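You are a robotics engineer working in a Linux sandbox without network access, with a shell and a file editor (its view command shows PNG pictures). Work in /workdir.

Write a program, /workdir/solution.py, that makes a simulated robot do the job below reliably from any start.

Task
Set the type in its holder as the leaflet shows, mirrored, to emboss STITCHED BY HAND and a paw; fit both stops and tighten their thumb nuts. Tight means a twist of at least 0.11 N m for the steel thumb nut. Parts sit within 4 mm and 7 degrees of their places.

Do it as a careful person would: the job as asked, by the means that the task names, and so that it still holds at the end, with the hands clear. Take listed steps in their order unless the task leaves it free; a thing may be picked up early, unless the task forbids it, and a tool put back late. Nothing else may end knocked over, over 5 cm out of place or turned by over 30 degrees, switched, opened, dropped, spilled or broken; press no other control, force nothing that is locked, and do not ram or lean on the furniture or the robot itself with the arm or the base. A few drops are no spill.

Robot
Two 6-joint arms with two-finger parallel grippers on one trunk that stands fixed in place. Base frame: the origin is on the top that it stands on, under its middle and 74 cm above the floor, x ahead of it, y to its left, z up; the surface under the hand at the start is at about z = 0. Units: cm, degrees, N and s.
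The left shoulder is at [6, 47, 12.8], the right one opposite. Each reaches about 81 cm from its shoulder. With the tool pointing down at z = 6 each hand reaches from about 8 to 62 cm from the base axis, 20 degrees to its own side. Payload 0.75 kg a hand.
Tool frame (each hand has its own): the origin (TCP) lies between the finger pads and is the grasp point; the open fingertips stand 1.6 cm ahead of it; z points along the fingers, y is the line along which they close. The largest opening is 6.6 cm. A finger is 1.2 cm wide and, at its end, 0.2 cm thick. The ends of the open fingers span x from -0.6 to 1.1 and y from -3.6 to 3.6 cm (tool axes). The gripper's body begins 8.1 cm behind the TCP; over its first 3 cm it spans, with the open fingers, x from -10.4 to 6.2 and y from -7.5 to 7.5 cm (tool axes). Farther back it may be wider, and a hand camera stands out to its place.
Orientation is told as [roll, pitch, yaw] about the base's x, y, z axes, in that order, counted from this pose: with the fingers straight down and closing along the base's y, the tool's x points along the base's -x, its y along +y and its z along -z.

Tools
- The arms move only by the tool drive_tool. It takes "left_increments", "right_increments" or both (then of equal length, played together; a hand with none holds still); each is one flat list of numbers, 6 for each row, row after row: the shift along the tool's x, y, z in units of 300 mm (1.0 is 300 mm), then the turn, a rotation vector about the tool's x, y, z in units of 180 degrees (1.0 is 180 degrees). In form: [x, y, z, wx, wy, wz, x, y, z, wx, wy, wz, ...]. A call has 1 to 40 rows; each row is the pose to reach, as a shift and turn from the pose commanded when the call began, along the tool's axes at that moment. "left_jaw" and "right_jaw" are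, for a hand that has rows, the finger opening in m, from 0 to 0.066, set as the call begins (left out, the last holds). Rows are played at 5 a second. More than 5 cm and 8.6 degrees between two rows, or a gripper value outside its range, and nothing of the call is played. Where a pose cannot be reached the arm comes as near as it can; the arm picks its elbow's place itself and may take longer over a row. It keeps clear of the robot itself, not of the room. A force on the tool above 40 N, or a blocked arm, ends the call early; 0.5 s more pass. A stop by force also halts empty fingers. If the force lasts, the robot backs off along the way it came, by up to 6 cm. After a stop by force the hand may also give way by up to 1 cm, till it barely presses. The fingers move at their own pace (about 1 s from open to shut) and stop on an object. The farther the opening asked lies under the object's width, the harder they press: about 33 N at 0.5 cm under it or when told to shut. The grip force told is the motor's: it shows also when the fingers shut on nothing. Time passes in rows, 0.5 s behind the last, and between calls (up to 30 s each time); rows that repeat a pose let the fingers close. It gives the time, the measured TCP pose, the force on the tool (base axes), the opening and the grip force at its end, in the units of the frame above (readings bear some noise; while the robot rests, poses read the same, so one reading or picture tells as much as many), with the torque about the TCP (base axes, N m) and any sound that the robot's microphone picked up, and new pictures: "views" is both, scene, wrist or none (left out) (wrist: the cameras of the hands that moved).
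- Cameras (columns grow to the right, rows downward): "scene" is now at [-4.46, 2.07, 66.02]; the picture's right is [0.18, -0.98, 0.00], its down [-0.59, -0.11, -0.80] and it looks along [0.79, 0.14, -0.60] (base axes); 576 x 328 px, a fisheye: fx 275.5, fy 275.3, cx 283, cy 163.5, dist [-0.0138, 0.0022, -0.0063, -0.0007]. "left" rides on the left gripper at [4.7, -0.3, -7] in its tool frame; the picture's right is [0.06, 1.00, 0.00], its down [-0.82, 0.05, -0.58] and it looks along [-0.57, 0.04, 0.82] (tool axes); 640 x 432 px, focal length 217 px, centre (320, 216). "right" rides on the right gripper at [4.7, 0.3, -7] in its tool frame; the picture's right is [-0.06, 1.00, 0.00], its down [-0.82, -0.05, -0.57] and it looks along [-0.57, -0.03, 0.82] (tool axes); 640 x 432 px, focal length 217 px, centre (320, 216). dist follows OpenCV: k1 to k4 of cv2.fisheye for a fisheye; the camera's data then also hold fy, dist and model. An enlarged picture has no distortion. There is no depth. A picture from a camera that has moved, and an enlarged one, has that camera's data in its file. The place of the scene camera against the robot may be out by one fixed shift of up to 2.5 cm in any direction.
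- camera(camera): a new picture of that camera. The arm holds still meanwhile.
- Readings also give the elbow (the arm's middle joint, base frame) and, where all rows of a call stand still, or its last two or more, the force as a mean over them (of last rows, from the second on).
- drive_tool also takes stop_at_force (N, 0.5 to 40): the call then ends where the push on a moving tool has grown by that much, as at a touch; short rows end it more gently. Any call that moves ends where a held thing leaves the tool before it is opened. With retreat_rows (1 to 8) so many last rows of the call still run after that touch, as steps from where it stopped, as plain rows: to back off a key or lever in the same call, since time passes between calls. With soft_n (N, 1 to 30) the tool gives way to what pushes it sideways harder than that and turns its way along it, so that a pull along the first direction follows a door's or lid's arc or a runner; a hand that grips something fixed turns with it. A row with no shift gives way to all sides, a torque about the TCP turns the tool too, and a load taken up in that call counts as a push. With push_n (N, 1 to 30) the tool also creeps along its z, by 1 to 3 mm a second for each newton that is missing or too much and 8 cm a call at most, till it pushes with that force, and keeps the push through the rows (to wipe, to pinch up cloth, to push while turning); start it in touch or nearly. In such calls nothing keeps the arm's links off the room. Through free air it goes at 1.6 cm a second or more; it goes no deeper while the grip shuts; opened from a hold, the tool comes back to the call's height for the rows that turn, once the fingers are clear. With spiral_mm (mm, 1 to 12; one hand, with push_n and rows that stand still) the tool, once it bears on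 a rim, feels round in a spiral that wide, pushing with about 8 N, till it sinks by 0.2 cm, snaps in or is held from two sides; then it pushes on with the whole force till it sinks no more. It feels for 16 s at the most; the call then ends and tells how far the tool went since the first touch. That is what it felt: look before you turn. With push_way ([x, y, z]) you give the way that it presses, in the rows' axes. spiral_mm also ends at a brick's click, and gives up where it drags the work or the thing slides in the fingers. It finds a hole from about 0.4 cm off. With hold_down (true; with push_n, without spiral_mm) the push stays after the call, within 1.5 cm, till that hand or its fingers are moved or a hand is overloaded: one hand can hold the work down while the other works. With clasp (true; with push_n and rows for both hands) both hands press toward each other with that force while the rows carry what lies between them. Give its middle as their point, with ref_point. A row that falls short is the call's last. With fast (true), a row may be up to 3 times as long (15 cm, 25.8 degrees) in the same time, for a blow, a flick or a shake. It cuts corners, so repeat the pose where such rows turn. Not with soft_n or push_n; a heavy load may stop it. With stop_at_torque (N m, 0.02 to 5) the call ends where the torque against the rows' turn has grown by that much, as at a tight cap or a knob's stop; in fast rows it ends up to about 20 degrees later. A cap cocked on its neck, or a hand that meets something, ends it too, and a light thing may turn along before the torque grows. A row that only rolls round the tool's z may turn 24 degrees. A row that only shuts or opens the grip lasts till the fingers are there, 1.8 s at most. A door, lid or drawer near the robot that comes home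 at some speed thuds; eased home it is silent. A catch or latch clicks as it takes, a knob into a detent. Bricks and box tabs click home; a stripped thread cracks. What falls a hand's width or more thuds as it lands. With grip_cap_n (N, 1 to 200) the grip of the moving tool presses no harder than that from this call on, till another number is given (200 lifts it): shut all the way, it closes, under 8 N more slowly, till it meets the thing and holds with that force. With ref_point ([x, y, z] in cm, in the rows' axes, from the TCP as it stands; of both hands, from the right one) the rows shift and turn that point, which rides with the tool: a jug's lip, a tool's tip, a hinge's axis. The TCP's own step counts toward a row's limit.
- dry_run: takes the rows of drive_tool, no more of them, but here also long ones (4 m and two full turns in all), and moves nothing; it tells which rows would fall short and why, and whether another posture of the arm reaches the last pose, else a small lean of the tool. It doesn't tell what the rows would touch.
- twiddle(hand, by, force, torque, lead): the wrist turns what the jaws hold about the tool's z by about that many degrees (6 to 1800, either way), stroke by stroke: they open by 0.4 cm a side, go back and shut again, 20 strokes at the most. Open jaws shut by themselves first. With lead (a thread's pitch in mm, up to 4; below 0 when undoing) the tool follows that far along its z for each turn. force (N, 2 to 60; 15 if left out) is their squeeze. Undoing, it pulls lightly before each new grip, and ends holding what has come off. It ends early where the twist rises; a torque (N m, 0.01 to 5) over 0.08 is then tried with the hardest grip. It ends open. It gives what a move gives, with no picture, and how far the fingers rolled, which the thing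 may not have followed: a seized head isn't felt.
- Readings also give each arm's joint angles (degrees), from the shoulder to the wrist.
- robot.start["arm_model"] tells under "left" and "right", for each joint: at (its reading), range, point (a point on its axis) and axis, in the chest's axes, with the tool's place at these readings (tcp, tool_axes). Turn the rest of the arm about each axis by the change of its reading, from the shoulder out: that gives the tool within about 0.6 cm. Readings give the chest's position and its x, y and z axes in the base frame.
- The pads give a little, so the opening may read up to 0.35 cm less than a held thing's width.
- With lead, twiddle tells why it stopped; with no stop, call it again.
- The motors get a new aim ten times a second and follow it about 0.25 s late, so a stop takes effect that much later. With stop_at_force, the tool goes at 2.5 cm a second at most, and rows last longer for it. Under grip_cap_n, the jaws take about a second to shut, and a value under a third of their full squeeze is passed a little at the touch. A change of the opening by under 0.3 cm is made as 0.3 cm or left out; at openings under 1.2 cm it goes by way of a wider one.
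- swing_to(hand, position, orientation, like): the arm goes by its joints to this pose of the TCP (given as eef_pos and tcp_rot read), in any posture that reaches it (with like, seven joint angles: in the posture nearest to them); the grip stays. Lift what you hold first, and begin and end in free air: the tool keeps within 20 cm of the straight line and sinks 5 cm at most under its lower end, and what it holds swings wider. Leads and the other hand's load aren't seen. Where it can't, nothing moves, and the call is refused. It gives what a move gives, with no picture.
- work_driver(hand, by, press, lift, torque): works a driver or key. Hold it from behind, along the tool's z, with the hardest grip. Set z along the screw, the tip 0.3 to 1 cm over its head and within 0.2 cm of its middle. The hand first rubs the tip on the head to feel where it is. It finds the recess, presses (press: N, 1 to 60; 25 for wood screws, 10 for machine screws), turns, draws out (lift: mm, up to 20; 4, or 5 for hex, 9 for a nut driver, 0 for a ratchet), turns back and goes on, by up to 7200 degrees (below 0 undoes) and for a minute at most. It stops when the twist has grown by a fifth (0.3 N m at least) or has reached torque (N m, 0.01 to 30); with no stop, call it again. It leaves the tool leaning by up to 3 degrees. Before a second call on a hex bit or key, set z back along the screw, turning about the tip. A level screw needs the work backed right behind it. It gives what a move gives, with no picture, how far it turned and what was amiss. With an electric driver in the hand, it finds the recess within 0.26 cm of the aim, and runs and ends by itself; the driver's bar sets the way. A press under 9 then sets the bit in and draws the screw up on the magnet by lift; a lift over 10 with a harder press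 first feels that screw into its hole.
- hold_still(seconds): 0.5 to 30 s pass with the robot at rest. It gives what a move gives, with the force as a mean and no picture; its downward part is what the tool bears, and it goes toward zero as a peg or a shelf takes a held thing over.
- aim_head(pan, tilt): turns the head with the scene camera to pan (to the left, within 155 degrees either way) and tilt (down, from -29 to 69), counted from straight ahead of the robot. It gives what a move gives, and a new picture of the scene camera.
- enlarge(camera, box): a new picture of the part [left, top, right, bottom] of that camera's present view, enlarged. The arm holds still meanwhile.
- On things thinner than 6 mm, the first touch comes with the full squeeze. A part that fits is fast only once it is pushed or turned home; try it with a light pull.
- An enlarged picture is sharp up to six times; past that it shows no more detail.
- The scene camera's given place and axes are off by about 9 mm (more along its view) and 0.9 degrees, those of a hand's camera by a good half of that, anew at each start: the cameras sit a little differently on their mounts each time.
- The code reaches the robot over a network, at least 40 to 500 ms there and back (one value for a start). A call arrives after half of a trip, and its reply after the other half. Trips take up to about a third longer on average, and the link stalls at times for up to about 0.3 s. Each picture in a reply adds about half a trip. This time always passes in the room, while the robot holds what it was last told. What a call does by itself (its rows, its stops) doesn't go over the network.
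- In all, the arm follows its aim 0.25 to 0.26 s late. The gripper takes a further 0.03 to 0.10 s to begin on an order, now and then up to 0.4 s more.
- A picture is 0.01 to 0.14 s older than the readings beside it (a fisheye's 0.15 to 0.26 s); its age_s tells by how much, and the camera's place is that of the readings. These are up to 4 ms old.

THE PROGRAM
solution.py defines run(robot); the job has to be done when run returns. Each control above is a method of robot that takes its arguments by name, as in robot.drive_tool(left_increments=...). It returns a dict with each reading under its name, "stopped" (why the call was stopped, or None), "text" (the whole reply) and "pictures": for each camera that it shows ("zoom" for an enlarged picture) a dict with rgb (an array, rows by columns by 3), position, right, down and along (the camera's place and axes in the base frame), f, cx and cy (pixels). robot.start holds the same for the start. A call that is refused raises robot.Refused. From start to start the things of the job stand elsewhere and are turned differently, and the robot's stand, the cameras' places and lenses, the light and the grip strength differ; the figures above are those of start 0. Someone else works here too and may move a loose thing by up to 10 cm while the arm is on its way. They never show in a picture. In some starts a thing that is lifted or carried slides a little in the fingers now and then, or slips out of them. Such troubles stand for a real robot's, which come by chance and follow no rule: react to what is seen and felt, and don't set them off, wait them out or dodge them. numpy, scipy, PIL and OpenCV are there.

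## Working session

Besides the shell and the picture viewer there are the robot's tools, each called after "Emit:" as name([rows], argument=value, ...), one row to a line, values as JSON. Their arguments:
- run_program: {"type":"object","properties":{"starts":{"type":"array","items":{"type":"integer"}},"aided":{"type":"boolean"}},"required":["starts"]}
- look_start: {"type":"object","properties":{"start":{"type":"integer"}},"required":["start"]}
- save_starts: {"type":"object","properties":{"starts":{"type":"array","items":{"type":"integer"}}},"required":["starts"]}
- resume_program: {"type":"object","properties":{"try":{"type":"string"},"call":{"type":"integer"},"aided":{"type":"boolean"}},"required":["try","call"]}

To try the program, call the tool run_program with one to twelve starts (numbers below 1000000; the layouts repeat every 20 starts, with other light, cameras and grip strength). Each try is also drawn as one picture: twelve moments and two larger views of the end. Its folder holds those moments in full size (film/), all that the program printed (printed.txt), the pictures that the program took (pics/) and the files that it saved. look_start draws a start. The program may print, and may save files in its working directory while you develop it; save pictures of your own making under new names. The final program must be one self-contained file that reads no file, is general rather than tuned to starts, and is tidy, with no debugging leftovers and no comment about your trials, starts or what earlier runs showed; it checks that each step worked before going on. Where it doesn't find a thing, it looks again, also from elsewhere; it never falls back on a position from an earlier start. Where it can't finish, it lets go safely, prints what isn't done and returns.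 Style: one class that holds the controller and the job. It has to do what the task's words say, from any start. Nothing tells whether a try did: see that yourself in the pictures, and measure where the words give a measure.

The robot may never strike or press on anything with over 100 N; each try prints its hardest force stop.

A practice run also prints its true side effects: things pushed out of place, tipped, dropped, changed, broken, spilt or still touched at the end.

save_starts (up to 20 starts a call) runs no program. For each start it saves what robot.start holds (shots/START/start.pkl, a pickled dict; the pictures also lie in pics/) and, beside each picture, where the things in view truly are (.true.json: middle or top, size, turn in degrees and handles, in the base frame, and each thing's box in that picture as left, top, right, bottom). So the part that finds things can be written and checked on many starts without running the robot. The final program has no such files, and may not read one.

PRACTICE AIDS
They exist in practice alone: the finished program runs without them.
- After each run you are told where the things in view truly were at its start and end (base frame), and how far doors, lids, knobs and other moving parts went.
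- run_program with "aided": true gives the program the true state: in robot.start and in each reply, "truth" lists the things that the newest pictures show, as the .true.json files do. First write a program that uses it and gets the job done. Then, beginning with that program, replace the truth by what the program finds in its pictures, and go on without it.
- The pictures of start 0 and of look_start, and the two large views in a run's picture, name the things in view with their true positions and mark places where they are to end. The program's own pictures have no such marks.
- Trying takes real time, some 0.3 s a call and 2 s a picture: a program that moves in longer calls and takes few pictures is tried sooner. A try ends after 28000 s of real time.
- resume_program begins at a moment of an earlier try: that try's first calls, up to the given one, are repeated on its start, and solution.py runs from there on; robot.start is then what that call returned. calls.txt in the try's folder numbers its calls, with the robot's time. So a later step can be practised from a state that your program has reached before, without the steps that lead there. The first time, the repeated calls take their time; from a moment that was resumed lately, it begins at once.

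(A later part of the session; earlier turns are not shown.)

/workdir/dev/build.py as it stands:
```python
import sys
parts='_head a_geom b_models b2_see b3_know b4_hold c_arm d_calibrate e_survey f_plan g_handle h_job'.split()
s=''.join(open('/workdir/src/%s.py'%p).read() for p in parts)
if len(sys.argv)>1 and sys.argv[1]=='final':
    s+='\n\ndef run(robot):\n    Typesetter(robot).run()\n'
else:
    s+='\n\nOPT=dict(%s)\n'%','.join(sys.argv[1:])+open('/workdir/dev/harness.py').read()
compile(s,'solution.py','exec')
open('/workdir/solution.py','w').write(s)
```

```bash
cd /workdir; cat src/_head.py src/a_geom.py src/b_models.py src/b2_see.py
```

```text
"""Set STITCHED / BY HAND and a paw in the type holder, fit both stops and tighten their nuts.

Lengths are in cm and angles in degrees. A pose is a 4 x 4 matrix. A part's own frame has its
origin on its foot and z up; set in the holder, its x points to the end wall and y up the letters.
"""
from contextlib import suppress
from functools import lru_cache
from itertools import product
from types import SimpleNamespace as Record

import cv2
import numpy as np
from scipy.optimize import least_squares
from scipy.spatial import ConvexHull
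from scipy.spatial.transform import Rotation


# ---------------------------------------------------------------- rigid motions

def pose(rot=None, at=(0, 0, 0)):
    m = np.eye(4)
    if rot is not None:
        m[:3, :3] = rot
    m[:3, 3] = at
    return m


def shift(x=0., y=0., z=0.):
    return pose(at=(x, y, z))


def twist(v):
    """The pose given by a shift and a rotation vector in radians."""
    return pose(cv2.Rodrigues(np.array(v[3:], float))[0], v[:3])


def untwist(m):
    return np.r_[m[:3, 3], Rotation.from_matrix(m[:3, :3]).as_rotvec()]


def turn(axis, degrees):
    return twist(np.eye(6)[3 + 'xyz'.index(axis)] * np.radians(degrees))


def inverse(m):
    return pose(m[:3, :3].T, -m[:3, :3].T @ m[:3, 3])


def carry(m, points):
    return np.asarray(points) @ m[:3, :3].T + m[:3, 3]


def heading(m):
    return np.degrees(np.arctan2(m[1, 0] - m[0, 1], m[0, 0] + m[1, 1]))


def level(m, height=0.):
    """The pose that stands upright at this height, with the same place and heading."""
    return shift(*m[:2, 3], height) @ turn('z', heading(m))


def lean(m):
    return np.degrees(np.arccos(np.clip(m[2, 2], -1, 1)))


def spread(xy, z, tilt, yaw, where=np.eye(4)):
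    """Covariance of a pose in its own axes, from deviations in the bench's axes."""
    axes = np.kron(np.eye(2), where[:3, :3])
    return axes.T @ np.diag(np.r_[xy, xy, z, np.radians([tilt, tilt, yaw])] ** 2) @ axes


def box(xs, ys, zs):
    return [(x, y, z) for x in xs for y in ys for z in zs]


def ring(x, y, z, radius, count=24):
    angles = np.arange(count) * 2 * np.pi / count
    return [(x + radius * np.cos(a), y + radius * np.sin(a), z) for a in angles]


DOWN = turn('y', 180)


# ---------------------------------------------------------------- edge models

def model(bodies, outlines=()):
    """Convex bodies, and closed lines on level faces, as short edges with their two faces."""
    edges, hulls = [], []
    for body in bodies:
        hull = ConvexHull(body)
        planes = hull.equations
        hulls.append(np.unique(planes.round(6), axis=0))
        for i, (triangle, others) in enumerate(zip(hull.simplices, hull.neighbors)):
            for k, j in enumerate(others):
                if j > i and planes[i, :3] @ planes[j, :3] < .9999:
                    sharp = planes[i, :3] @ planes[j, :3] < .87
                    edges.append((*hull.points[np.delete(triangle, k)], planes[[i, j]], sharp))
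    for line, up in outlines:
        line = np.array(line, float)
        faces = np.array([[0, 0, up, -up * line[0, 2]]] * 2)
        edges += [(a, b, faces, True) for a, b in zip(line, np.roll(line, -1, 0))]
    pieces = []
    for a, b, faces, sharp in edges:
        n = int(np.ceil(np.linalg.norm(b - a) / .8))
        pieces += [(a + (b - a) * k / n, (b - a) / n, faces, sharp) for k in range(n)]
    start, run, faces, sharp = map(np.array, zip(*pieces))
    corners = np.vstack(bodies)
    return Record(start=start, run=run, faces=faces, sharp=sharp, hulls=hulls, bodies=bodies, corners=corners,
                  middle=(corners.min(0) + corners.max(0)) / 2, size=np.ptp(corners, axis=0))


def project(view, points):
    """Pixels of points given in the camera's frame."""
    return points[..., :2] / points[..., 2:] * view.f + view.centre


def hidden(points, eye, hulls):
    """Which points have one of the convex bodies between them and the eye."""
    covered = np.zeros(len(points), bool)
    for planes in hulls:
        near = points @ planes[:, :3].T + planes[:, 3] + .004
        far = planes[:, :3] @ eye + planes[:, 3] + .004
        cut = near / np.where(near == far, 1e-9, near - far)
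        enter = np.where((near > 0) & (far <= 0), cut, 0).max(1)
        leave = np.where((near <= 0) & (far > 0), cut, 1).min(1)
        covered |= (enter < leave) & ~((near > 0) & (far > 0)).any(1)
    return covered


def visible_edges(view, shape, where, covers=(), step=10):
    """Points along the edges in sight: place in the model, pixel, direction, length in pixels."""
    seen = inverse(view.camera) @ where
    eye = inverse(seen)[:3, 3]
    front = shape.faces[..., :3] @ eye + shape.faces[..., 3] > 0
    ends = carry(seen, [shape.start, shape.start + shape.run])
    use = (front.any(1) != front.all(1)) | (front.all(1) & shape.sharp)
    use &= ends[..., 2].min(0) > 1.5
    a, b = project(view, ends[:, use])
    length = np.linalg.norm(b - a, axis=1) + 1e-9
    count = np.clip(np.round(length / step), 1, 30).astype(int)
    edge = np.repeat(np.arange(len(count)), count)
    part = (np.arange(len(edge)) - (np.cumsum(count) - count)[edge] + .5) / count[edge]
    points = shape.start[use][edge] + part[:, None] * shape.run[use][edge]
    pixels = project(view, carry(seen, points))
    keep = ((pixels > 3) & (pixels < np.array(view.rgb.shape[1::-1]) - 3)).all(1)
    keep[keep] = ~hidden(points[keep], eye, shape.hulls)
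    for other, place in covers:
        into = inverse(place) @ where
        keep[keep] = ~hidden(carry(into, points[keep]), carry(into, eye), other.hulls)
    edge = edge[keep]
    return points[keep], pixels[keep], ((b - a) / length[:, None])[edge], (length / count)[edge]


def edge_peaks(view, pixels, along, length, reach, blur):
    """The five strongest steps in colour across each edge point: offsets and strengths."""
    if blur not in view.blurred:
        view.blurred[blur] = cv2.GaussianBlur(np.log(view.rgb + np.float32(25)), (0, 0), blur)
    across = along[:, ::-1] * [-1, 1]
    grid = (pixels[:, None, None] - .5
            + np.arange(-reach - 1, reach + 2)[:, None, None] * across[:, None, None]
            + np.linspace(-.35, .35, 3)[:, None] * (along * length[:, None])[:, None, None])
    grid = grid.reshape(len(pixels), -1, 2).astype(np.float32)
    tone = cv2.remap(view.blurred[blur], grid, None, cv2.INTER_LINEAR, None, cv2.BORDER_REPLICATE)
    tone = tone.reshape(len(pixels), -1, 3, 3).mean(2)
    slope = (tone[:, 2:] - tone[:, :-2]) / 2
    slope = np.sqrt(slope.mean(2) ** 2 + 3 * slope.var(2)) * blur
    a, b, c = slope[:, :-2], slope[:, 1:-1], slope[:, 2:]
    peak = np.where((b > a) & (b >= c), b, 0)
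    best = np.argsort(-peak, 1)[:, :5]
    a, b, c, peak = (np.take_along_axis(v, best, 1) for v in (a, b, c, peak))
    offset = best + 1 - reach + np.clip((a - c) / (2 * (a - 2 * b + c) - 1e-9), -.5, .5)
    return offset, peak ** 2 / (peak ** 2 + .02 ** 2), across


def fit(view, shape, guess, prior, covers=(), reach=.4, tries=24):
    """Lay a model's edges on those of a picture, searching `reach` cm round the guess."""
    stiffness = np.linalg.inv(prior)
    where, found = guess, Record(pose=guess, cover=0., support=0., cov=prior, count=0)
    random, widest = np.random.default_rng(0), None
    for stage in range(3):
        points, pixels, along, length = visible_edges(view, shape, where, covers)
        if len(points) < 8:
            break
        seen = inverse(view.camera) @ where
        local = carry(seen, points)
        widest = widest or np.clip(reach * view.f / np.median(local[:, 2]), 5, 70)
        window = int(widest * (4 / widest) ** (stage / 2) + .5)
        sharpness = max(1., window / 7)
        offset, strength, across = edge_peaks(
            view, pixels, along, length, window, max(1, int(sharpness / 2)))
        pull = np.c_[across, -(across * local[:, :2]).sum(1) / local[:, 2]]
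        pull = (pull * view.f / local[:, 2:]) @ seen[:3, :3]
        pull = np.c_[pull, np.cross(points, pull)]
        share = np.minimum(length / 10, 1) / 3
        moved = untwist(inverse(guess) @ where)
        scatter = np.linalg.inv(stiffness + pull.T @ pull / len(pull) / (window / 2.5) ** 2)
        moves = random.normal(size=(tries // (1 + 2 * stage) + 1, 6)) @ np.linalg.cholesky(scatter).T
        moves[0] = 0
        outer = (pull[:, :, None] * pull[:, None]).reshape(-1, 36)
        for sigma in [*np.geomspace(max(window / 3, sharpness), sharpness, 7), sharpness]:
            miss = offset - (moves @ pull.T)[..., None]
            match = strength * np.exp(-miss ** 2 / (2 * sigma ** 2))
            total = match.sum(2)
            weight = share * total / (total + .3) / sigma ** 2
            normal = (weight @ outer).reshape(-1, 6, 6) + stiffness
            drive = (weight * (match * miss).sum(2) / (total + 1e-9)) @ pull
            moves += np.linalg.solve(normal, (drive - (moves + moved) @ stiffness)[..., None])[..., 0]
        match = match.max(2)
        strain = (((moves + moved) @ stiffness) * (moves + moved)).sum(1)
        k = np.argmax(np.log1p(match / .3) @ share - strain / 2)
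        where = where @ twist(moves[k])
        found = Record(pose=where, cover=match[k] @ share / share.sum(), support=match[k] @ share,
                       cov=np.linalg.inv(normal[k]), count=len(points))
    return found


def search(view, shape, guesses, prior, covers=(), reach=.4, tries=24):
    """The best of the fits from several guesses."""
    return max((fit(view, shape, guess, prior, covers, reach, tries) for guess in guesses),
               key=lambda found: found.cover)


def rectify(view, plane, half, scale):
    """The picture as it falls on a pose's x-y plane, `half` cm each way, `scale` pixels a cm."""
    seen = inverse(view.camera) @ plane
    size = np.round(2 * scale * np.array(half)).astype(int)
    lens = np.array([[view.f, 0, view.centre[0] - .5], [0, view.f, view.centre[1] - .5], [0, 0, 1]])
    grid = np.array([[1, 0, (1 - size[0]) / 2], [0, 1, (1 - size[1]) / 2], [0, 0, scale]])
    fine = int(np.clip(view.f / seen[2, 3] / scale + .5, 1, 5))
    finer = np.array([[1, 0, (1 - fine) / 2], [0, 1, (1 - fine) / 2], [0, 0, fine]])
    flat = cv2.warpPerspective(view.rgb, lens @ seen[:3, [0, 1, 3]] @ grid @ finer,
                               tuple(size * fine), flags=cv2.INTER_LINEAR | cv2.WARP_INVERSE_MAP)
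    return cv2.resize(flat, tuple(size), interpolation=cv2.INTER_AREA)


def on_plane(view, pixels, height):
    """Where the rays through these pixels meet a level plane."""
    pixels = np.atleast_2d(pixels)
    rays = np.c_[(pixels - view.centre) / view.f, np.ones(len(pixels))] @ view.camera[:3, :3].T
    eye = view.camera[:3, 3]
    return eye + rays * (height - eye[2]) / np.minimum(rays[:, 2:], -1e-3)


def depth(shape, where, points):
    """How far the nearest of the points lies outside a model; below zero it is inside."""
    local = carry(inverse(where), points)
    return min((local @ planes[:, :3].T + planes[:, 3]).max(1).min() for planes in shape.hulls)


def separation(a, where_a, b, where_b):
    """How far two models are apart at least; below zero they overlap."""
    def beyond(corners, planes):
        return (corners @ planes[:, :3].T + planes[:, 3]).min(0).max()

    def gap(mine, my_planes, theirs, their_planes):
        moved = carry(into, mine)
        rough = max(beyond(moved, their_planes), beyond(carry(back, theirs), my_planes))
        if not -.9 < rough < .4:
            return rough
        return ConvexHull((moved[:, None] - theirs).reshape(-1, 3), qhull_options='QJ').equations[:, 3].max()

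    into, back = inverse(where_b) @ where_a, inverse(where_a) @ where_b
    return min(gap(*one, *other) for one, other in product(zip(a.bodies, a.hulls), zip(b.bodies, b.hulls)))


def distance(a, b):
    """The distance between two points as seen from above."""
    return np.hypot(a[0] - b[0], a[1] - b[1])


def around(things, point, reach):
    """Those of the things, each a model with its pose, that may come within reach of a point."""
    return [(shape, where) for shape, where in things
            if distance(carry(where, shape.middle), point) < reach + np.linalg.norm(shape.size) / 2]


# ---------------------------------------------------------------- the things of the job

ROWS = ((2.2, ('S', 'T', 'I', 'T', 'C', 'H', 'E', 'D')),
        (-2.2, ('B', 'Y', 'space', 'H', 'A', 'N', 'D', 'paw')))
WIDTHS = dict(S=1.5, T=1.5, I=1.0, C=1.6, H=1.6, E=1.4, D=1.6, B=1.4, Y=1.5, A=1.6, N=1.6,
              paw=1.6, space=.8)
# The mirrored letters as they stand on the type, in tenths of a mm; a bar parts two outlines.
LETTERS = dict(
    S='-33,-72 -53,-57 -61,-38 -61,-24 -56,-10 -37,7 6,18 17,23 24,30 25,41 17,50 -1,53 -21,48 '
      '-30,34 -57,39 -54,51 -43,65 -28,73 -3,76 30,71 47,58 53,47 54,25 41,4 26,-5 -21,-18 '
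      '-29,-25 -31,-34 -27,-45 -12,-51 9,-51 19,-48 28,-40 33,-30 60,-35 58,-47 45,-63 27,-73 0,-76',
    T='-14,-75 -14,51 -60,51 -60,75 60,75 60,51 14,51 14,-75',
    I='-16,-75 -16,75 16,75 16,-75',
    C='-23,-73 -49,-58 -64,-33 -40,-23 -31,-39 -18,-48 -3,-51 18,-45 29,-33 36,-12 36,11 31,31 '
      '20,45 -3,52 -22,47 -38,28 -63,35 -52,56 -36,69 -16,75 10,75 36,66 52,51 60,37 65,15 '
      '65,-14 57,-41 37,-64 13,-74',
    H='-65,-75 -65,75 -33,75 -33,15 33,15 33,75 65,75 65,-75 33,-75 33,-11 -33,-11 -33,-75',
    E='-55,-75 -55,-51 27,-51 27,-12 -45,-12 -45,12 27,12 27,50 -51,50 -51,75 55,75 55,-75',
    D='-36,-63 -56,-40 -64,-16 -64,19 -52,47 -34,64 -15,72 2,75 65,75 65,-75 -5,-75 | '
      '-5,-49 10,-51 34,-51 34,50 5,50 -10,46 -25,34 -34,5 -31,-21 -21,-39',
    B='-37,-68 -50,-55 -56,-36 -54,-18 -42,-2 -28,4 -39,12 -46,22 -48,46 -34,68 -15,75 55,75 '
      '55,-75 -13,-75 | -19,23 -4,15 29,15 29,52 -3,52 -19,45 -22,33 | '
      '-25,-44 -7,-51 29,-51 29,-8 -2,-8 -20,-12 -29,-27',
    Y='-14,-75 -14,-14 -60,75 -31,75 0,13 31,75 60,75 14,-14 14,-75',
    A='-65,-75 -17,75 17,75 65,-75 37,-75 24,-37 -24,-37 -37,-75 | 18,-12 0,49 -18,-12',
    N='-65,-75 -65,75 -37,75 -37,-38 28,75 65,75 65,-75 37,-75 37,38 -28,-75')
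PAW = ((0, -.3, .39), (-.2, .5, .17), (.2, .5, .17), (-.51, .15, .16), (.51, .15, .16))
GLYPHS, PLAIN = [*LETTERS, 'paw'], (1.0, 1.4, 1.5, 1.6)
SHOULDER, FACE, SPACE_TOP, STOP_TOP, NUT_TOP = 2.15, 2.3, 1.9, .95, 1.12
BED, RAIL_TOP, WALL, STUD, STUD_TOP = .8, 1.6, 8.14, -7.19, 2.7
BOARD_TOP = .8
TIP = 1.6


def slug(width, height):
    """The body of a piece of type, with its bevelled foot."""
    x = width / 2
    return box((-x, x), (-1, 1), (.15, height)) + box((.1 - x, x - .1), (-.9, .9), (0,))


def glyph(kind):
    if kind == 'paw':
        return [np.array(ring(x, y, FACE, radius, 12)) for x, y, radius in PAW]
    return [np.array([[*map(int, point.split(',')), 100 * FACE] for point in line.split()]) / 100
            for line in LETTERS[kind].split('|')]


def part_models():
    shapes = {kind: model([slug(WIDTHS[kind], SHOULDER)], [(line, 1) for line in glyph(kind)])
              for kind in GLYPHS}
    shapes.update({width: model([slug(width, SHOULDER)]) for width in PLAIN})
    shapes['space'] = model([slug(WIDTHS['space'], SPACE_TOP)])
    side = [(-.99, .52), (-.93, .74), (-.77, .9), (-.55, .96), (3.31, .96), (3.38, .89)]
    shapes['stop'] = model([[(x, k * y, z) for x, y in side for k in (-1, 1) for z in (0, STOP_TOP)]],
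                           [(ring(0, 0, z, .345, 16), up) for z, up in ((0, -1), (STOP_TOP, 1))])
    profile = ((0, .94), (.07, 1.01), (NUT_TOP - .07, 1.01), (NUT_TOP, .94))
    shapes['nut'] = model([[point for z, radius in profile for point in ring(0, 0, z, radius)]],
                          [(ring(0, 0, z, .435), up) for z, up in ((0, -1), (NUT_TOP, 1))])
    return shapes


def holder_model():
    length, width = 9.33, 4.58
    bodies = [box((-length, length), (-width, width), (0, BED)),
              box((WALL, length), (-width, width), (BED, RAIL_TOP))]
    for a, b in ((-width, -3.24), (-1.16, 1.16), (3.24, width)):
        bodies.append(box((-4.5, WALL), (a, b), (BED, RAIL_TOP - .2))
                      + box((-4.5, WALL), (a + .11, b - .11), (RAIL_TOP,)))
    for y, _ in ROWS:
        bodies.append(ring(STUD, y, BED, .3, 16) + ring(STUD, y, STUD_TOP - .09, .3, 16)
                      + ring(STUD, y, STUD_TOP, .21, 16))
    return model(bodies)


def finger_section(gap, rise, side):
    """The corners of a finger's cross-section, `rise` above its tip, in the tool's frame."""
    return box((-.25 - .363 * rise, .75 + .187 * rise),
               (side * (gap / 2 + .1 * rise), side * (gap / 2 + .157 + .468 * rise)), (TIP - rise,))


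def finger_model(gap):
    """Both fingers; only the edges near their tips are straight enough to be fitted."""
    shape = model([finger_section(gap, 0, side) + finger_section(gap, 7, side) for side in (-1, 1)])
    tips = shape.start[:, 2] + shape.run[:, 2] / 2 > TIP - 3
    shape.start, shape.run, shape.faces = shape.start[tips], shape.run[tips], shape.faces[tips]
    shape.sharp = np.zeros(tips.sum(), bool)
    return shape


@lru_cache
def gripper_model(gap):
    """The fingers, and with a margin round them their rail, the camera and its counterpart."""
    return model([finger_section(gap, 0, side) + finger_section(gap, 7, side) for side in (-1, 1)]
                 + [box((-3.5, 3.5), (-8.2, 8.2), (-7.4, -20)), box((0, 6.5), (-3, 3), (-6.6, -12)),
                    box((-10.8, 0), (-3.2, 3.2), (-9.6, -14))])


PARTS = part_models()
HOLDER = holder_model()
BOARD = model([box((-13.5, 13.5), (-12.5, 12.5), (0, BOARD_TOP))])
LEAFLET = model([box((0, 18), (-21.3, 21.3), (0,)) + box((17,), (-21.3, 21.3), (33,))])
TRUNK = model([ring(0, 0, 0, 6, 12) + ring(0, 0, 60, 6, 12)]
              + [ring(6, y, 0, 11, 8) + box((-8, 14), (y - 9, y + 9), (0, 20)) for y in (-47, 47)])
MAT_HUES = (-.19, -.17)
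BENCH, BENCH_HALF, CHART_SCALE = np.array([35., 0.]), np.array([25., 56.]), 5


# ---------------------------------------------------------------- colours

def hues(rgb, cast=0.):
    """Red and blue against green, as logarithms, less the camera's colour cast."""
    tone = np.log(cv2.GaussianBlur(rgb, (0, 0), .8) + np.float32(5))
    return np.moveaxis(tone[..., ::2] - tone[..., 1:2] - np.float32(cast), 2, 0)


def colour_cast(rgb):
    """What a camera adds to the hues, judged by the green mat."""
    red, blue = hues(rgb)[:, rgb.max(2) > 60]
    mat = (red < np.percentile(red, 10) + .1) & (blue < .1)
    return np.median([red[mat], blue[mat]], axis=1) - MAT_HUES


def chart(views, height, judge):
    """A map of the bench at a height: the mean over the pictures of a verdict on the hues."""
    total = count = 0
    for view in views:
        flat = rectify(view, shift(*BENCH, height), BENCH_HALF, CHART_SCALE)
        seen = cv2.erode((flat.max(2) > 60).astype(np.uint8), np.ones((3, 3)))
        total, count = total + seen * judge(*hues(flat, view.cast)), count + seen
    return (total / np.maximum(count, 1)).astype(np.float32)


def best_rectangle(evidence, size, yaws):
    """The level pose of the rectangle that gathers the most evidence on a chart."""
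    reach = int(np.hypot(*size) / 2 * CHART_SCALE) + 1
    y, x = np.mgrid[-reach:reach + 1, -reach:reach + 1] / CHART_SCALE
    options = []
    for yaw in yaws:
        c, s = np.cos(np.radians(yaw)), np.sin(np.radians(yaw))
        inside = np.minimum(size[0] / 2 - abs(c * x + s * y), size[1] / 2 - abs(c * y - s * x))
        kernel = np.clip(inside * CHART_SCALE + .5, 0, 1)
        _, score, _, at = cv2.minMaxLoc(cv2.filter2D(evidence, -1, kernel, borderType=0))
        options.append((score, yaw, at))
    _, yaw, at = max(options)
    return shift(*(np.add(at, .5) / CHART_SCALE + BENCH - BENCH_HALF)) @ turn('z', yaw)


def outline(view, corners):
    """The convex outline that these points have in a picture."""
    local = carry(inverse(view.camera), corners)
    local[:, 2] = np.maximum(local[:, 2], 1)
    return cv2.convexHull(project(view, local).astype(np.float32))[:, 0]


def blank(mask, view, corners, margin):
    """Clear a mask where a convex thing shows, and `margin` pixels round it."""
    line = [np.round(outline(view, corners) - .5).astype(np.int32)]
    cv2.fillPoly(mask, line, 0)
    cv2.polylines(mask, line, True, 0, 2 * int(margin) + 1)


def metal(view):
    """Which pixels are neither mat nor wood."""
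    red, blue = hues(view.rgb, view.cast)
    light = cv2.GaussianBlur(view.rgb, (0, 0), .8)
    mat = (red < -.1) & (blue > -.45) & (blue < .03)
    wood = (red > .06) & (blue > -.55) & (blue < -.15)
    wood &= light[..., 0] > .45 * np.percentile(light[..., 0], 90)
    glare = (light[..., 0] > 247) & (light[..., 2] < 250) & (blue > -.55)
    return (~(mat | wood | glare)).astype(np.uint8)


def strike_out(mask, view, things, margin):
    """Clear a mask where known things show, but for what is brass or blue on the grey holder."""
    blue = hues(view.rgb, view.cast)[1]
    for shape, where in things:
        spared = mask & ((blue < -.6) | (blue > .12)) if shape is HOLDER else 0
        for body in shape.bodies:
            blank(mask, view, carry(where, body), margin)
        mask |= spared
```

```bash
cd /workdir; python dev/build.py; cat src/b3_know.py src/b4_hold.py
```

```text
# ---------------------------------------------------------------- telling the parts apart

def stencil(kind, yaw):
    """A piece of type from above, a pixel a mm: its bright letter, and the face round it."""
    x = WIDTHS[kind] / 2 - .05
    layers = []
    for lines in (glyph(kind), [[(x, .95, 0), (-x, .95, 0), (-x, -.95, 0), (x, -.95, 0)]]):
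        fine = np.zeros((108, 108), np.float32)
        lines = [np.round(carry(turn('z', yaw), line)[:, :2] * 640 + 856).astype(np.int32) for line in lines]
        cv2.fillPoly(fine, lines, 1, shift=4)
        layers.append(cv2.resize(fine, (27, 27), interpolation=cv2.INTER_AREA))
    ink, face = cv2.GaussianBlur(layers[0], (0, 0), .7).ravel(), (layers[1] > .6).ravel()
    ink = face * (ink - ink[face].mean())
    return ink / np.linalg.norm(ink), face / face.sum()


STENCIL_KEYS = [(kind, yaw) for kind in GLYPHS for yaw in range(0, 360, 6)]
STENCILS = np.float32([stencil(*key) for key in STENCIL_KEYS]).transpose(1, 2, 0)


def letter_guesses(view, plane):
    """The likeliest letters whose face lies near a pose: likeness, kind and pose."""
    flat = cv2.GaussianBlur(rectify(view, plane, (2.55, 2.55), 10)[..., 0].astype(np.float32), (0, 0), .6)
    patches = np.lib.stride_tricks.sliding_window_view(flat, (27, 27)).reshape(-1, 27 * 27)
    ink, face = STENCILS
    variance = patches ** 2 @ face - (patches @ face) ** 2
    likeness = patches @ ink / np.sqrt((np.maximum(variance, 0) + 25) * (face > 0).sum(0))
    best = likeness.max(0).reshape(len(GLYPHS), -1)
    guesses = []
    for k in np.argsort(-best.max(1))[:3]:
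        key = k * best.shape[1] + best[k].argmax()
        kind, yaw = STENCIL_KEYS[key]
        row, column = divmod(likeness[:, key].argmax(), 25)
        place = shift((column - 12) / 10, (row - 12) / 10, -FACE)
        guesses.append((best[k].max(), kind, plane @ place @ turn('z', yaw)))
    return guesses


def attitudes(kind):
    """Ways in which a part may lie, as rotations; in groups, the first leaning, the others resting."""
    abouts = {'stop': range(0, 360, 45), 'nut': [0]}.get(kind, (0, 45, 90))
    angles = range(15, 91, 15) if kind in ('stop', 'nut') else range(60 if kind in PLAIN else 15, 181, 15)
    tips = [(about, angle) for about in abouts for angle in angles if angle < 180 or about == 0]
    tips += [(0, 0)] * (kind not in PLAIN)
    resting = [[(about, angle)] for about, angle in tips if about % 90 == 0 and angle % 90 == 0]
    leaning = [tip for tip in tips if [tip] not in resting]
    return [np.array([(turn('z', yaw) @ turn('x', angle) @ turn('z', about))[:3, :3]
                      for about, angle in group for yaw in range(0, 360, 8)]) for group in [leaning] + resting]


ATTITUDES = {kind: attitudes(kind) for kind in PARTS if kind not in GLYPHS}


def blob(mask, pixel, size):
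    """The patch of a mask that lies nearest to a pixel, rid of lines thinner than `size`."""
    disc = cv2.getStructuringElement(cv2.MORPH_ELLIPSE, (int(size) | 1,) * 2)
    mask = cv2.morphologyEx(mask.astype(np.uint8), cv2.MORPH_OPEN, disc)
    lines = cv2.findContours(mask, cv2.RETR_EXTERNAL, cv2.CHAIN_APPROX_NONE)[0]
    lines = [line for line in lines if cv2.contourArea(line) > 4 * size ** 2]
    nearness = [cv2.pointPolygonTest(line, tuple(map(float, pixel)), True) for line in lines]
    return lines[np.argmax(nearness)][:, 0] + .5 if lines and max(nearness) > -3 * size else None


def outline_guesses(view, line, kind, ground):
    """Poses in which a part would have this outline: misfit, kind, pose and whether it rests."""
    shape, eye = PARTS[kind], view.camera[:3, 3]
    middle = on_plane(view, line.mean(0), ground + .9)[0] - eye
    rays = on_plane(view, line, ground) - eye
    rim = rays * (middle @ middle / (rays @ middle))[:, None] - middle
    across = np.array(ring(0, 0, 0, 1))[:, :2] @ np.linalg.svd(middle[None])[2][1:]
    guesses = []
    for group, turns in enumerate(ATTITUDES[kind]):
        corners = (shape.corners - shape.middle) @ turns.transpose(0, 2, 1)
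        miss = (rim @ across.T).max(0) - (corners @ across.T).max(1)
        slide = miss @ across * 2 / len(across)
        misfit = np.sqrt(((miss - slide @ across.T) ** 2).mean(1))
        for _ in range(30 if kind == 'nut' else 4 if group else 6):
            k = misfit.argmin()
            if np.isfinite(misfit[k]):
                way = middle + slide[k]
                place = eye + way * (ground - corners[k, :, 2].min() - eye[2]) / way[2]
                guesses.append((misfit[k], kind, pose(turns[k], place - turns[k] @ shape.middle), group > 0))
            alike = abs(turns[:, :, 2] @ turns[k, :, 2]) if kind == 'nut' else (turns * turns[k]).sum((1, 2)) / 3
            misfit[alike > .93] = np.inf
    return guesses


def overlap(view, line, corners):
    """How well a thing's outline and a patch's agree, from 0 to 1."""
    a, b = cv2.convexHull(line.astype(np.float32)), outline(view, corners)
    both = cv2.intersectConvexConvex(a, b)[0]
    return both / (cv2.contourArea(a) + cv2.contourArea(b) - both)


def letter_options(view, point, covers):
    """The letters that may stand at a point, upright or leaning, with their scores."""
    for likeness, kind, guess in letter_guesses(view, shift(*point) @ shift(z=FACE / 2)):
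        for yaw in () if likeness < .6 else (0, 180) if kind in 'SH' else (0,):
            start = guess @ turn('z', yaw)
            tipped = [start @ shift(z=FACE) @ turn(axis, angle) @ shift(z=-FACE)
                      for axis in 'xy' for angle in (-20, 20)]
            for rests, starts in ((True, [start]), (False, tipped)):
                found = search(view, PARTS[kind], starts, spread(.3, .5, 1 if rests else 12, 5), covers, .3)
                yield Record(kind=kind, pose=found.pose, rests=rests,
                             score=found.cover + .12 * rests + likeness - .8)


def plain_options(view, point, grounds, covers):
    """The parts that show no letter and may lie at a point, by the colour there, with their scores."""
    pixel = project(view, carry(inverse(view.camera), point))
    size = .35 * view.f / np.linalg.norm(point - view.camera[:3, 3])
    red, blue = hues(cv2.GaussianBlur(view.rgb, (0, 0), 1.2), view.cast)
    brass = blue < np.where(red < .03, -.35, -.49)
    steel = (abs(red) < .1) & (blue > -.2) & (view.rgb[..., 1] > .55 * np.median(view.rgb[..., 1]))
    if blob(blue > .15, pixel, size) is not None:
        kinds, mask, weight = ['stop'], metal(view), 1
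    elif blob(blue < -.7, pixel, size) is not None:
        kinds, mask, weight = ['space', *PLAIN], brass, 2.5
    elif blob(steel, pixel, size) is not None:
        kinds, mask, weight = ['nut'], metal(view), .5
    else:
        return
    mask = mask.astype(np.uint8)
    strike_out(mask, view, covers, size / 4)
    line = blob(mask, pixel, size)
    if line is None:
        return
    guesses = [guess for kind, ground in product(kinds, grounds)
               for guess in outline_guesses(view, line, kind, ground) if guess[3] or ground == min(grounds)]
    for _, kind, guess, rests in sorted(guesses, key=lambda guess: guess[0] - .05 * guess[3])[:40]:
        found = fit(view, PARTS[kind], guess, spread(.3, .15, 1 if rests else 12, 6, guess), covers, .4)
        corners = carry(found.pose, PARTS[kind].corners)
        afloat = abs(corners[:, 2].min() - carry(guess, PARTS[kind].corners)[:, 2].min())
        score = found.cover + weight * (overlap(view, line, corners) - .9) - .6 * max(afloat - .25, 0)
        yield Record(kind=kind, pose=found.pose, rests=rests, score=score + .12 * rests + .25 * (kind == 'nut'))


def recognise(view, point, grounds, things):
    """The part that a close-up shows at a point, with its pose and a score; None if there is none."""
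    point = on_plane(view, project(view, carry(inverse(view.camera), point)), np.mean(grounds) + 1)[0]
    covers = [(shape, where) for shape, where in things if shape is not BOARD]
    known = [carry(where, shape.middle) for shape, where in covers]
    options = [option for option in letter_options(view, point, covers)
               if all(distance(centre(option), other) > .6 for other in known)]
    if max([option.score for option in options], default=0) < .8:
        options += plain_options(view, point, grounds, covers)
    for option in options:
        option.score -= .2 * (not option.rests and not propped(option, things))
    return max(options, key=lambda option: option.score, default=None)


def read_side(view, guess, covers):
    """The letter on a lying piece of type that is taken to be in this pose; None if it shows none."""
    options = []
    for likeness, kind, start in letter_guesses(view, guess @ shift(z=FACE)):
        if likeness > .5:
            found = fit(view, PARTS[kind], start, spread(.3, .3, 4, 6, start), covers, .4)
            options.append(Record(kind=kind, pose=found.pose, rests=True, score=found.cover + likeness - .6))
    return max((option for option in options if option.score > .7), key=lambda option: option.score, default=None)


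def spun(kind, axis, angle):
    """A turn of a part about its middle."""
    middle = shift(*PARTS[kind].middle)
    return middle @ turn(axis, angle) @ inverse(middle)


def centre(part):
    return carry(part.pose, PARTS[part.kind].middle)


def find_foot(view, part, covers):
    """Turn the space's pose so that its bevelled foot is where the picture shows it."""
    turns = [part.pose @ spun(part.kind, 'x', angle) for angle in range(0, 360, 90)]
    fits = [fit(view, PARTS[part.kind], where, spread(.15, .2, 2, 2, where), covers, .25) for where in turns]
    part.pose = max(fits, key=lambda found: found.cover).pose


def propped(part, things):
    """Whether a part touches one of these things that it could lean on."""
    shape = PARTS[part.kind]
    foot = carry(part.pose, shape.corners)[:, 2].min()
    return any(carry(where, other.corners)[:, 2].max() > foot + .15
               and separation(shape, part.pose, other, where) < .45 for other, where in things)


def nut_by_edges(view, point, covers):
    """The fit of a nut that shows its bore near a point, judged by edges alone; None if there is none."""
    def facing(where):
        return abs((inverse(view.camera) @ where)[:3, 2] @ local) > .45 * np.linalg.norm(local)

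    shape, local = PARTS['nut'], carry(inverse(view.camera), point)
    middle, scale = project(view, local), view.f / local[2]
    down, right = np.gradient(cv2.GaussianBlur(np.log(view.rgb[..., 1] + np.float32(25)), (0, 0), 1))
    ridges = cv2.GaussianBlur(np.dstack([down ** 2 - right ** 2, -2 * down * right])
                              / (down ** 2 + right ** 2 + .02 ** 2)[..., None], (0, 0), .04 * scale)
    mask = np.ones(down.shape, np.uint8)
    strike_out(mask, view, covers, .3 * scale)
    reach, guesses = int(2.2 * scale), []
    for where in filter(facing, (pose(rot, point - rot @ shape.middle)
                                 for rot in np.vstack(ATTITUDES['nut'])[::3])):
        _, pixels, along, _ = visible_edges(view, shape, where, step=3)
        kernel, (x, y) = np.zeros((2 * reach + 1, 2 * reach + 1, 2), np.float32), along.T
        column, row = np.round(pixels - middle + reach).astype(int).T
        kernel[row, column] = np.c_[x * x - y * y, 2 * x * y] / np.sqrt(len(pixels))
        match = sum(cv2.filter2D(ridges[..., k], -1, kernel[..., k]) for k in (0, 1))
        _, score, _, pixel = cv2.minMaxLoc(match, mask)
        guesses.append((-score, shift(*on_plane(view, pixel, point[2])[0] - point) @ where))
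    fits = [fit(view, shape, where, spread(.3, .7, 12, 12, where), covers, .4, 60)
            for _, where in sorted(guesses, key=lambda guess: guess[0])[:20]]
    return max((found for found in fits if facing(found.pose) and found.cover > .6),
               key=lambda found: found.cover, default=None)


def grounded(part):
    """A part's pose with its lowest corner on the mat or on a board, if it is about at that height."""
    foot = carry(part.pose, PARTS[part.kind].corners)[:, 2].min()
    return shift(z=(BOARD_TOP * (foot > BOARD_TOP / 2) - foot) * (foot < 1.15)) @ part.pose


# ---------------------------------------------------------------- ways to hold a part

def layout():
    """The places in the holder, in the order in which the leaflet fills them."""
    places = []
    for y, row in ROWS:
        ends = WALL - np.cumsum([WIDTHS[kind] for kind in row])
        places += [(kind, shift(end + WIDTHS[kind] / 2, y, BED)) for kind, end in zip(row, ends)]
    places += [(kind, shift(STUD, y, z)) for kind, z in (('stop', BED), ('nut', BED + STOP_TOP)) for y, _ in ROWS]
    return [Record(kind=kind, pose=where, found=None, done=False, twist=0.) for kind, where in places]


def twins(kind):
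    """The turns that leave an upright part as it was."""
    step = 30 if kind == 'nut' else 180 if kind in ('I', 'N', 'space') else 360
    return [turn('z', yaw) for yaw in range(0, 360, step)]


def setting_grips(kind):
    """Poses of the hand on a part that leave the fingers room at the part's place."""
    if kind == 'nut':
        return [twin @ shift(z=.35 + TIP) @ DOWN for twin in twins(kind)]
    if kind == 'stop':
        return [shift(1.2, 0, .35 + TIP) @ turn('z', yaw) @ shift(.25) @ DOWN for yaw in (0, 180)]
    edges = ((180, 1.1), (0, .8))[:1 if kind == 'space' else 2]
    return [shift(WIDTHS[kind] / 2 - edge, 0, 1.15 + TIP) @ turn('z', yaw) @ DOWN for yaw, edge in edges]


def other_grips(part):
    """Poses of the hand on a part that close across its sides: upright, leaning, and at last off centre."""
    shape, down, grips = PARTS[part.kind], -part.pose[2, :3], []
    axes = [turn('z', yaw)[:3, 0] for yaw in range(0, 360, 30 if part.kind == 'nut' else 90)]
    axes.sort(key=lambda axis: np.ptp(shape.corners @ axis) > 3)
    axes = [axis for axis in [*axes, np.array([0, 0, 1]), np.array([0, 0, -1])] if abs(axis @ down) < .6]
    sinkings = [sunk for sunk in (.25, 0, -.25, -.5) if np.ptp(shape.corners @ down) / 2 + sunk > .15]
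    stances = [(tilt, 0) for tilt in (0, 15, -15, 30, -30, 43, -43, 47, -47)]
    stances += [(0, .45), (0, -.45)] * (part.kind != 'nut')
    for (tilt, aside), sunk, axis in product(stances, sinkings, axes):
        across = np.cross(axis, down) / np.linalg.norm(np.cross(axis, down))
        grips.append(pose(np.c_[across, axis, np.cross(across, axis)], shape.middle)
                     @ turn('y', tilt) @ shift(aside - .25, 0, sunk - TIP))
    return grips


def girth(kind, grip):
    """The width of a part between the fingers."""
    return np.ptp(PARTS[kind].corners @ grip[:3, 1])


def disorder(kind, where):
    """How many quarter turns a part is from standing upright."""
    quarters = round(lean(where) / 90)
    return quarters % 2 if kind == 'stop' else quarters


def resting_poses(kind):
    """The ways in which a part can rest on a top at its origin, the upright ones first."""
    poses = []
    for axis, angle in (('x', 0), ('x', 90), ('x', -90), ('y', 90), ('y', -90), ('x', 180)):
        corners = carry(turn(axis, angle), PARTS[kind].corners)
        poses.append(shift(*-corners.mean(0)[:2], -corners[:, 2].min()) @ turn(axis, angle))
    return sorted(poses, key=lambda where: disorder(kind, where))
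```

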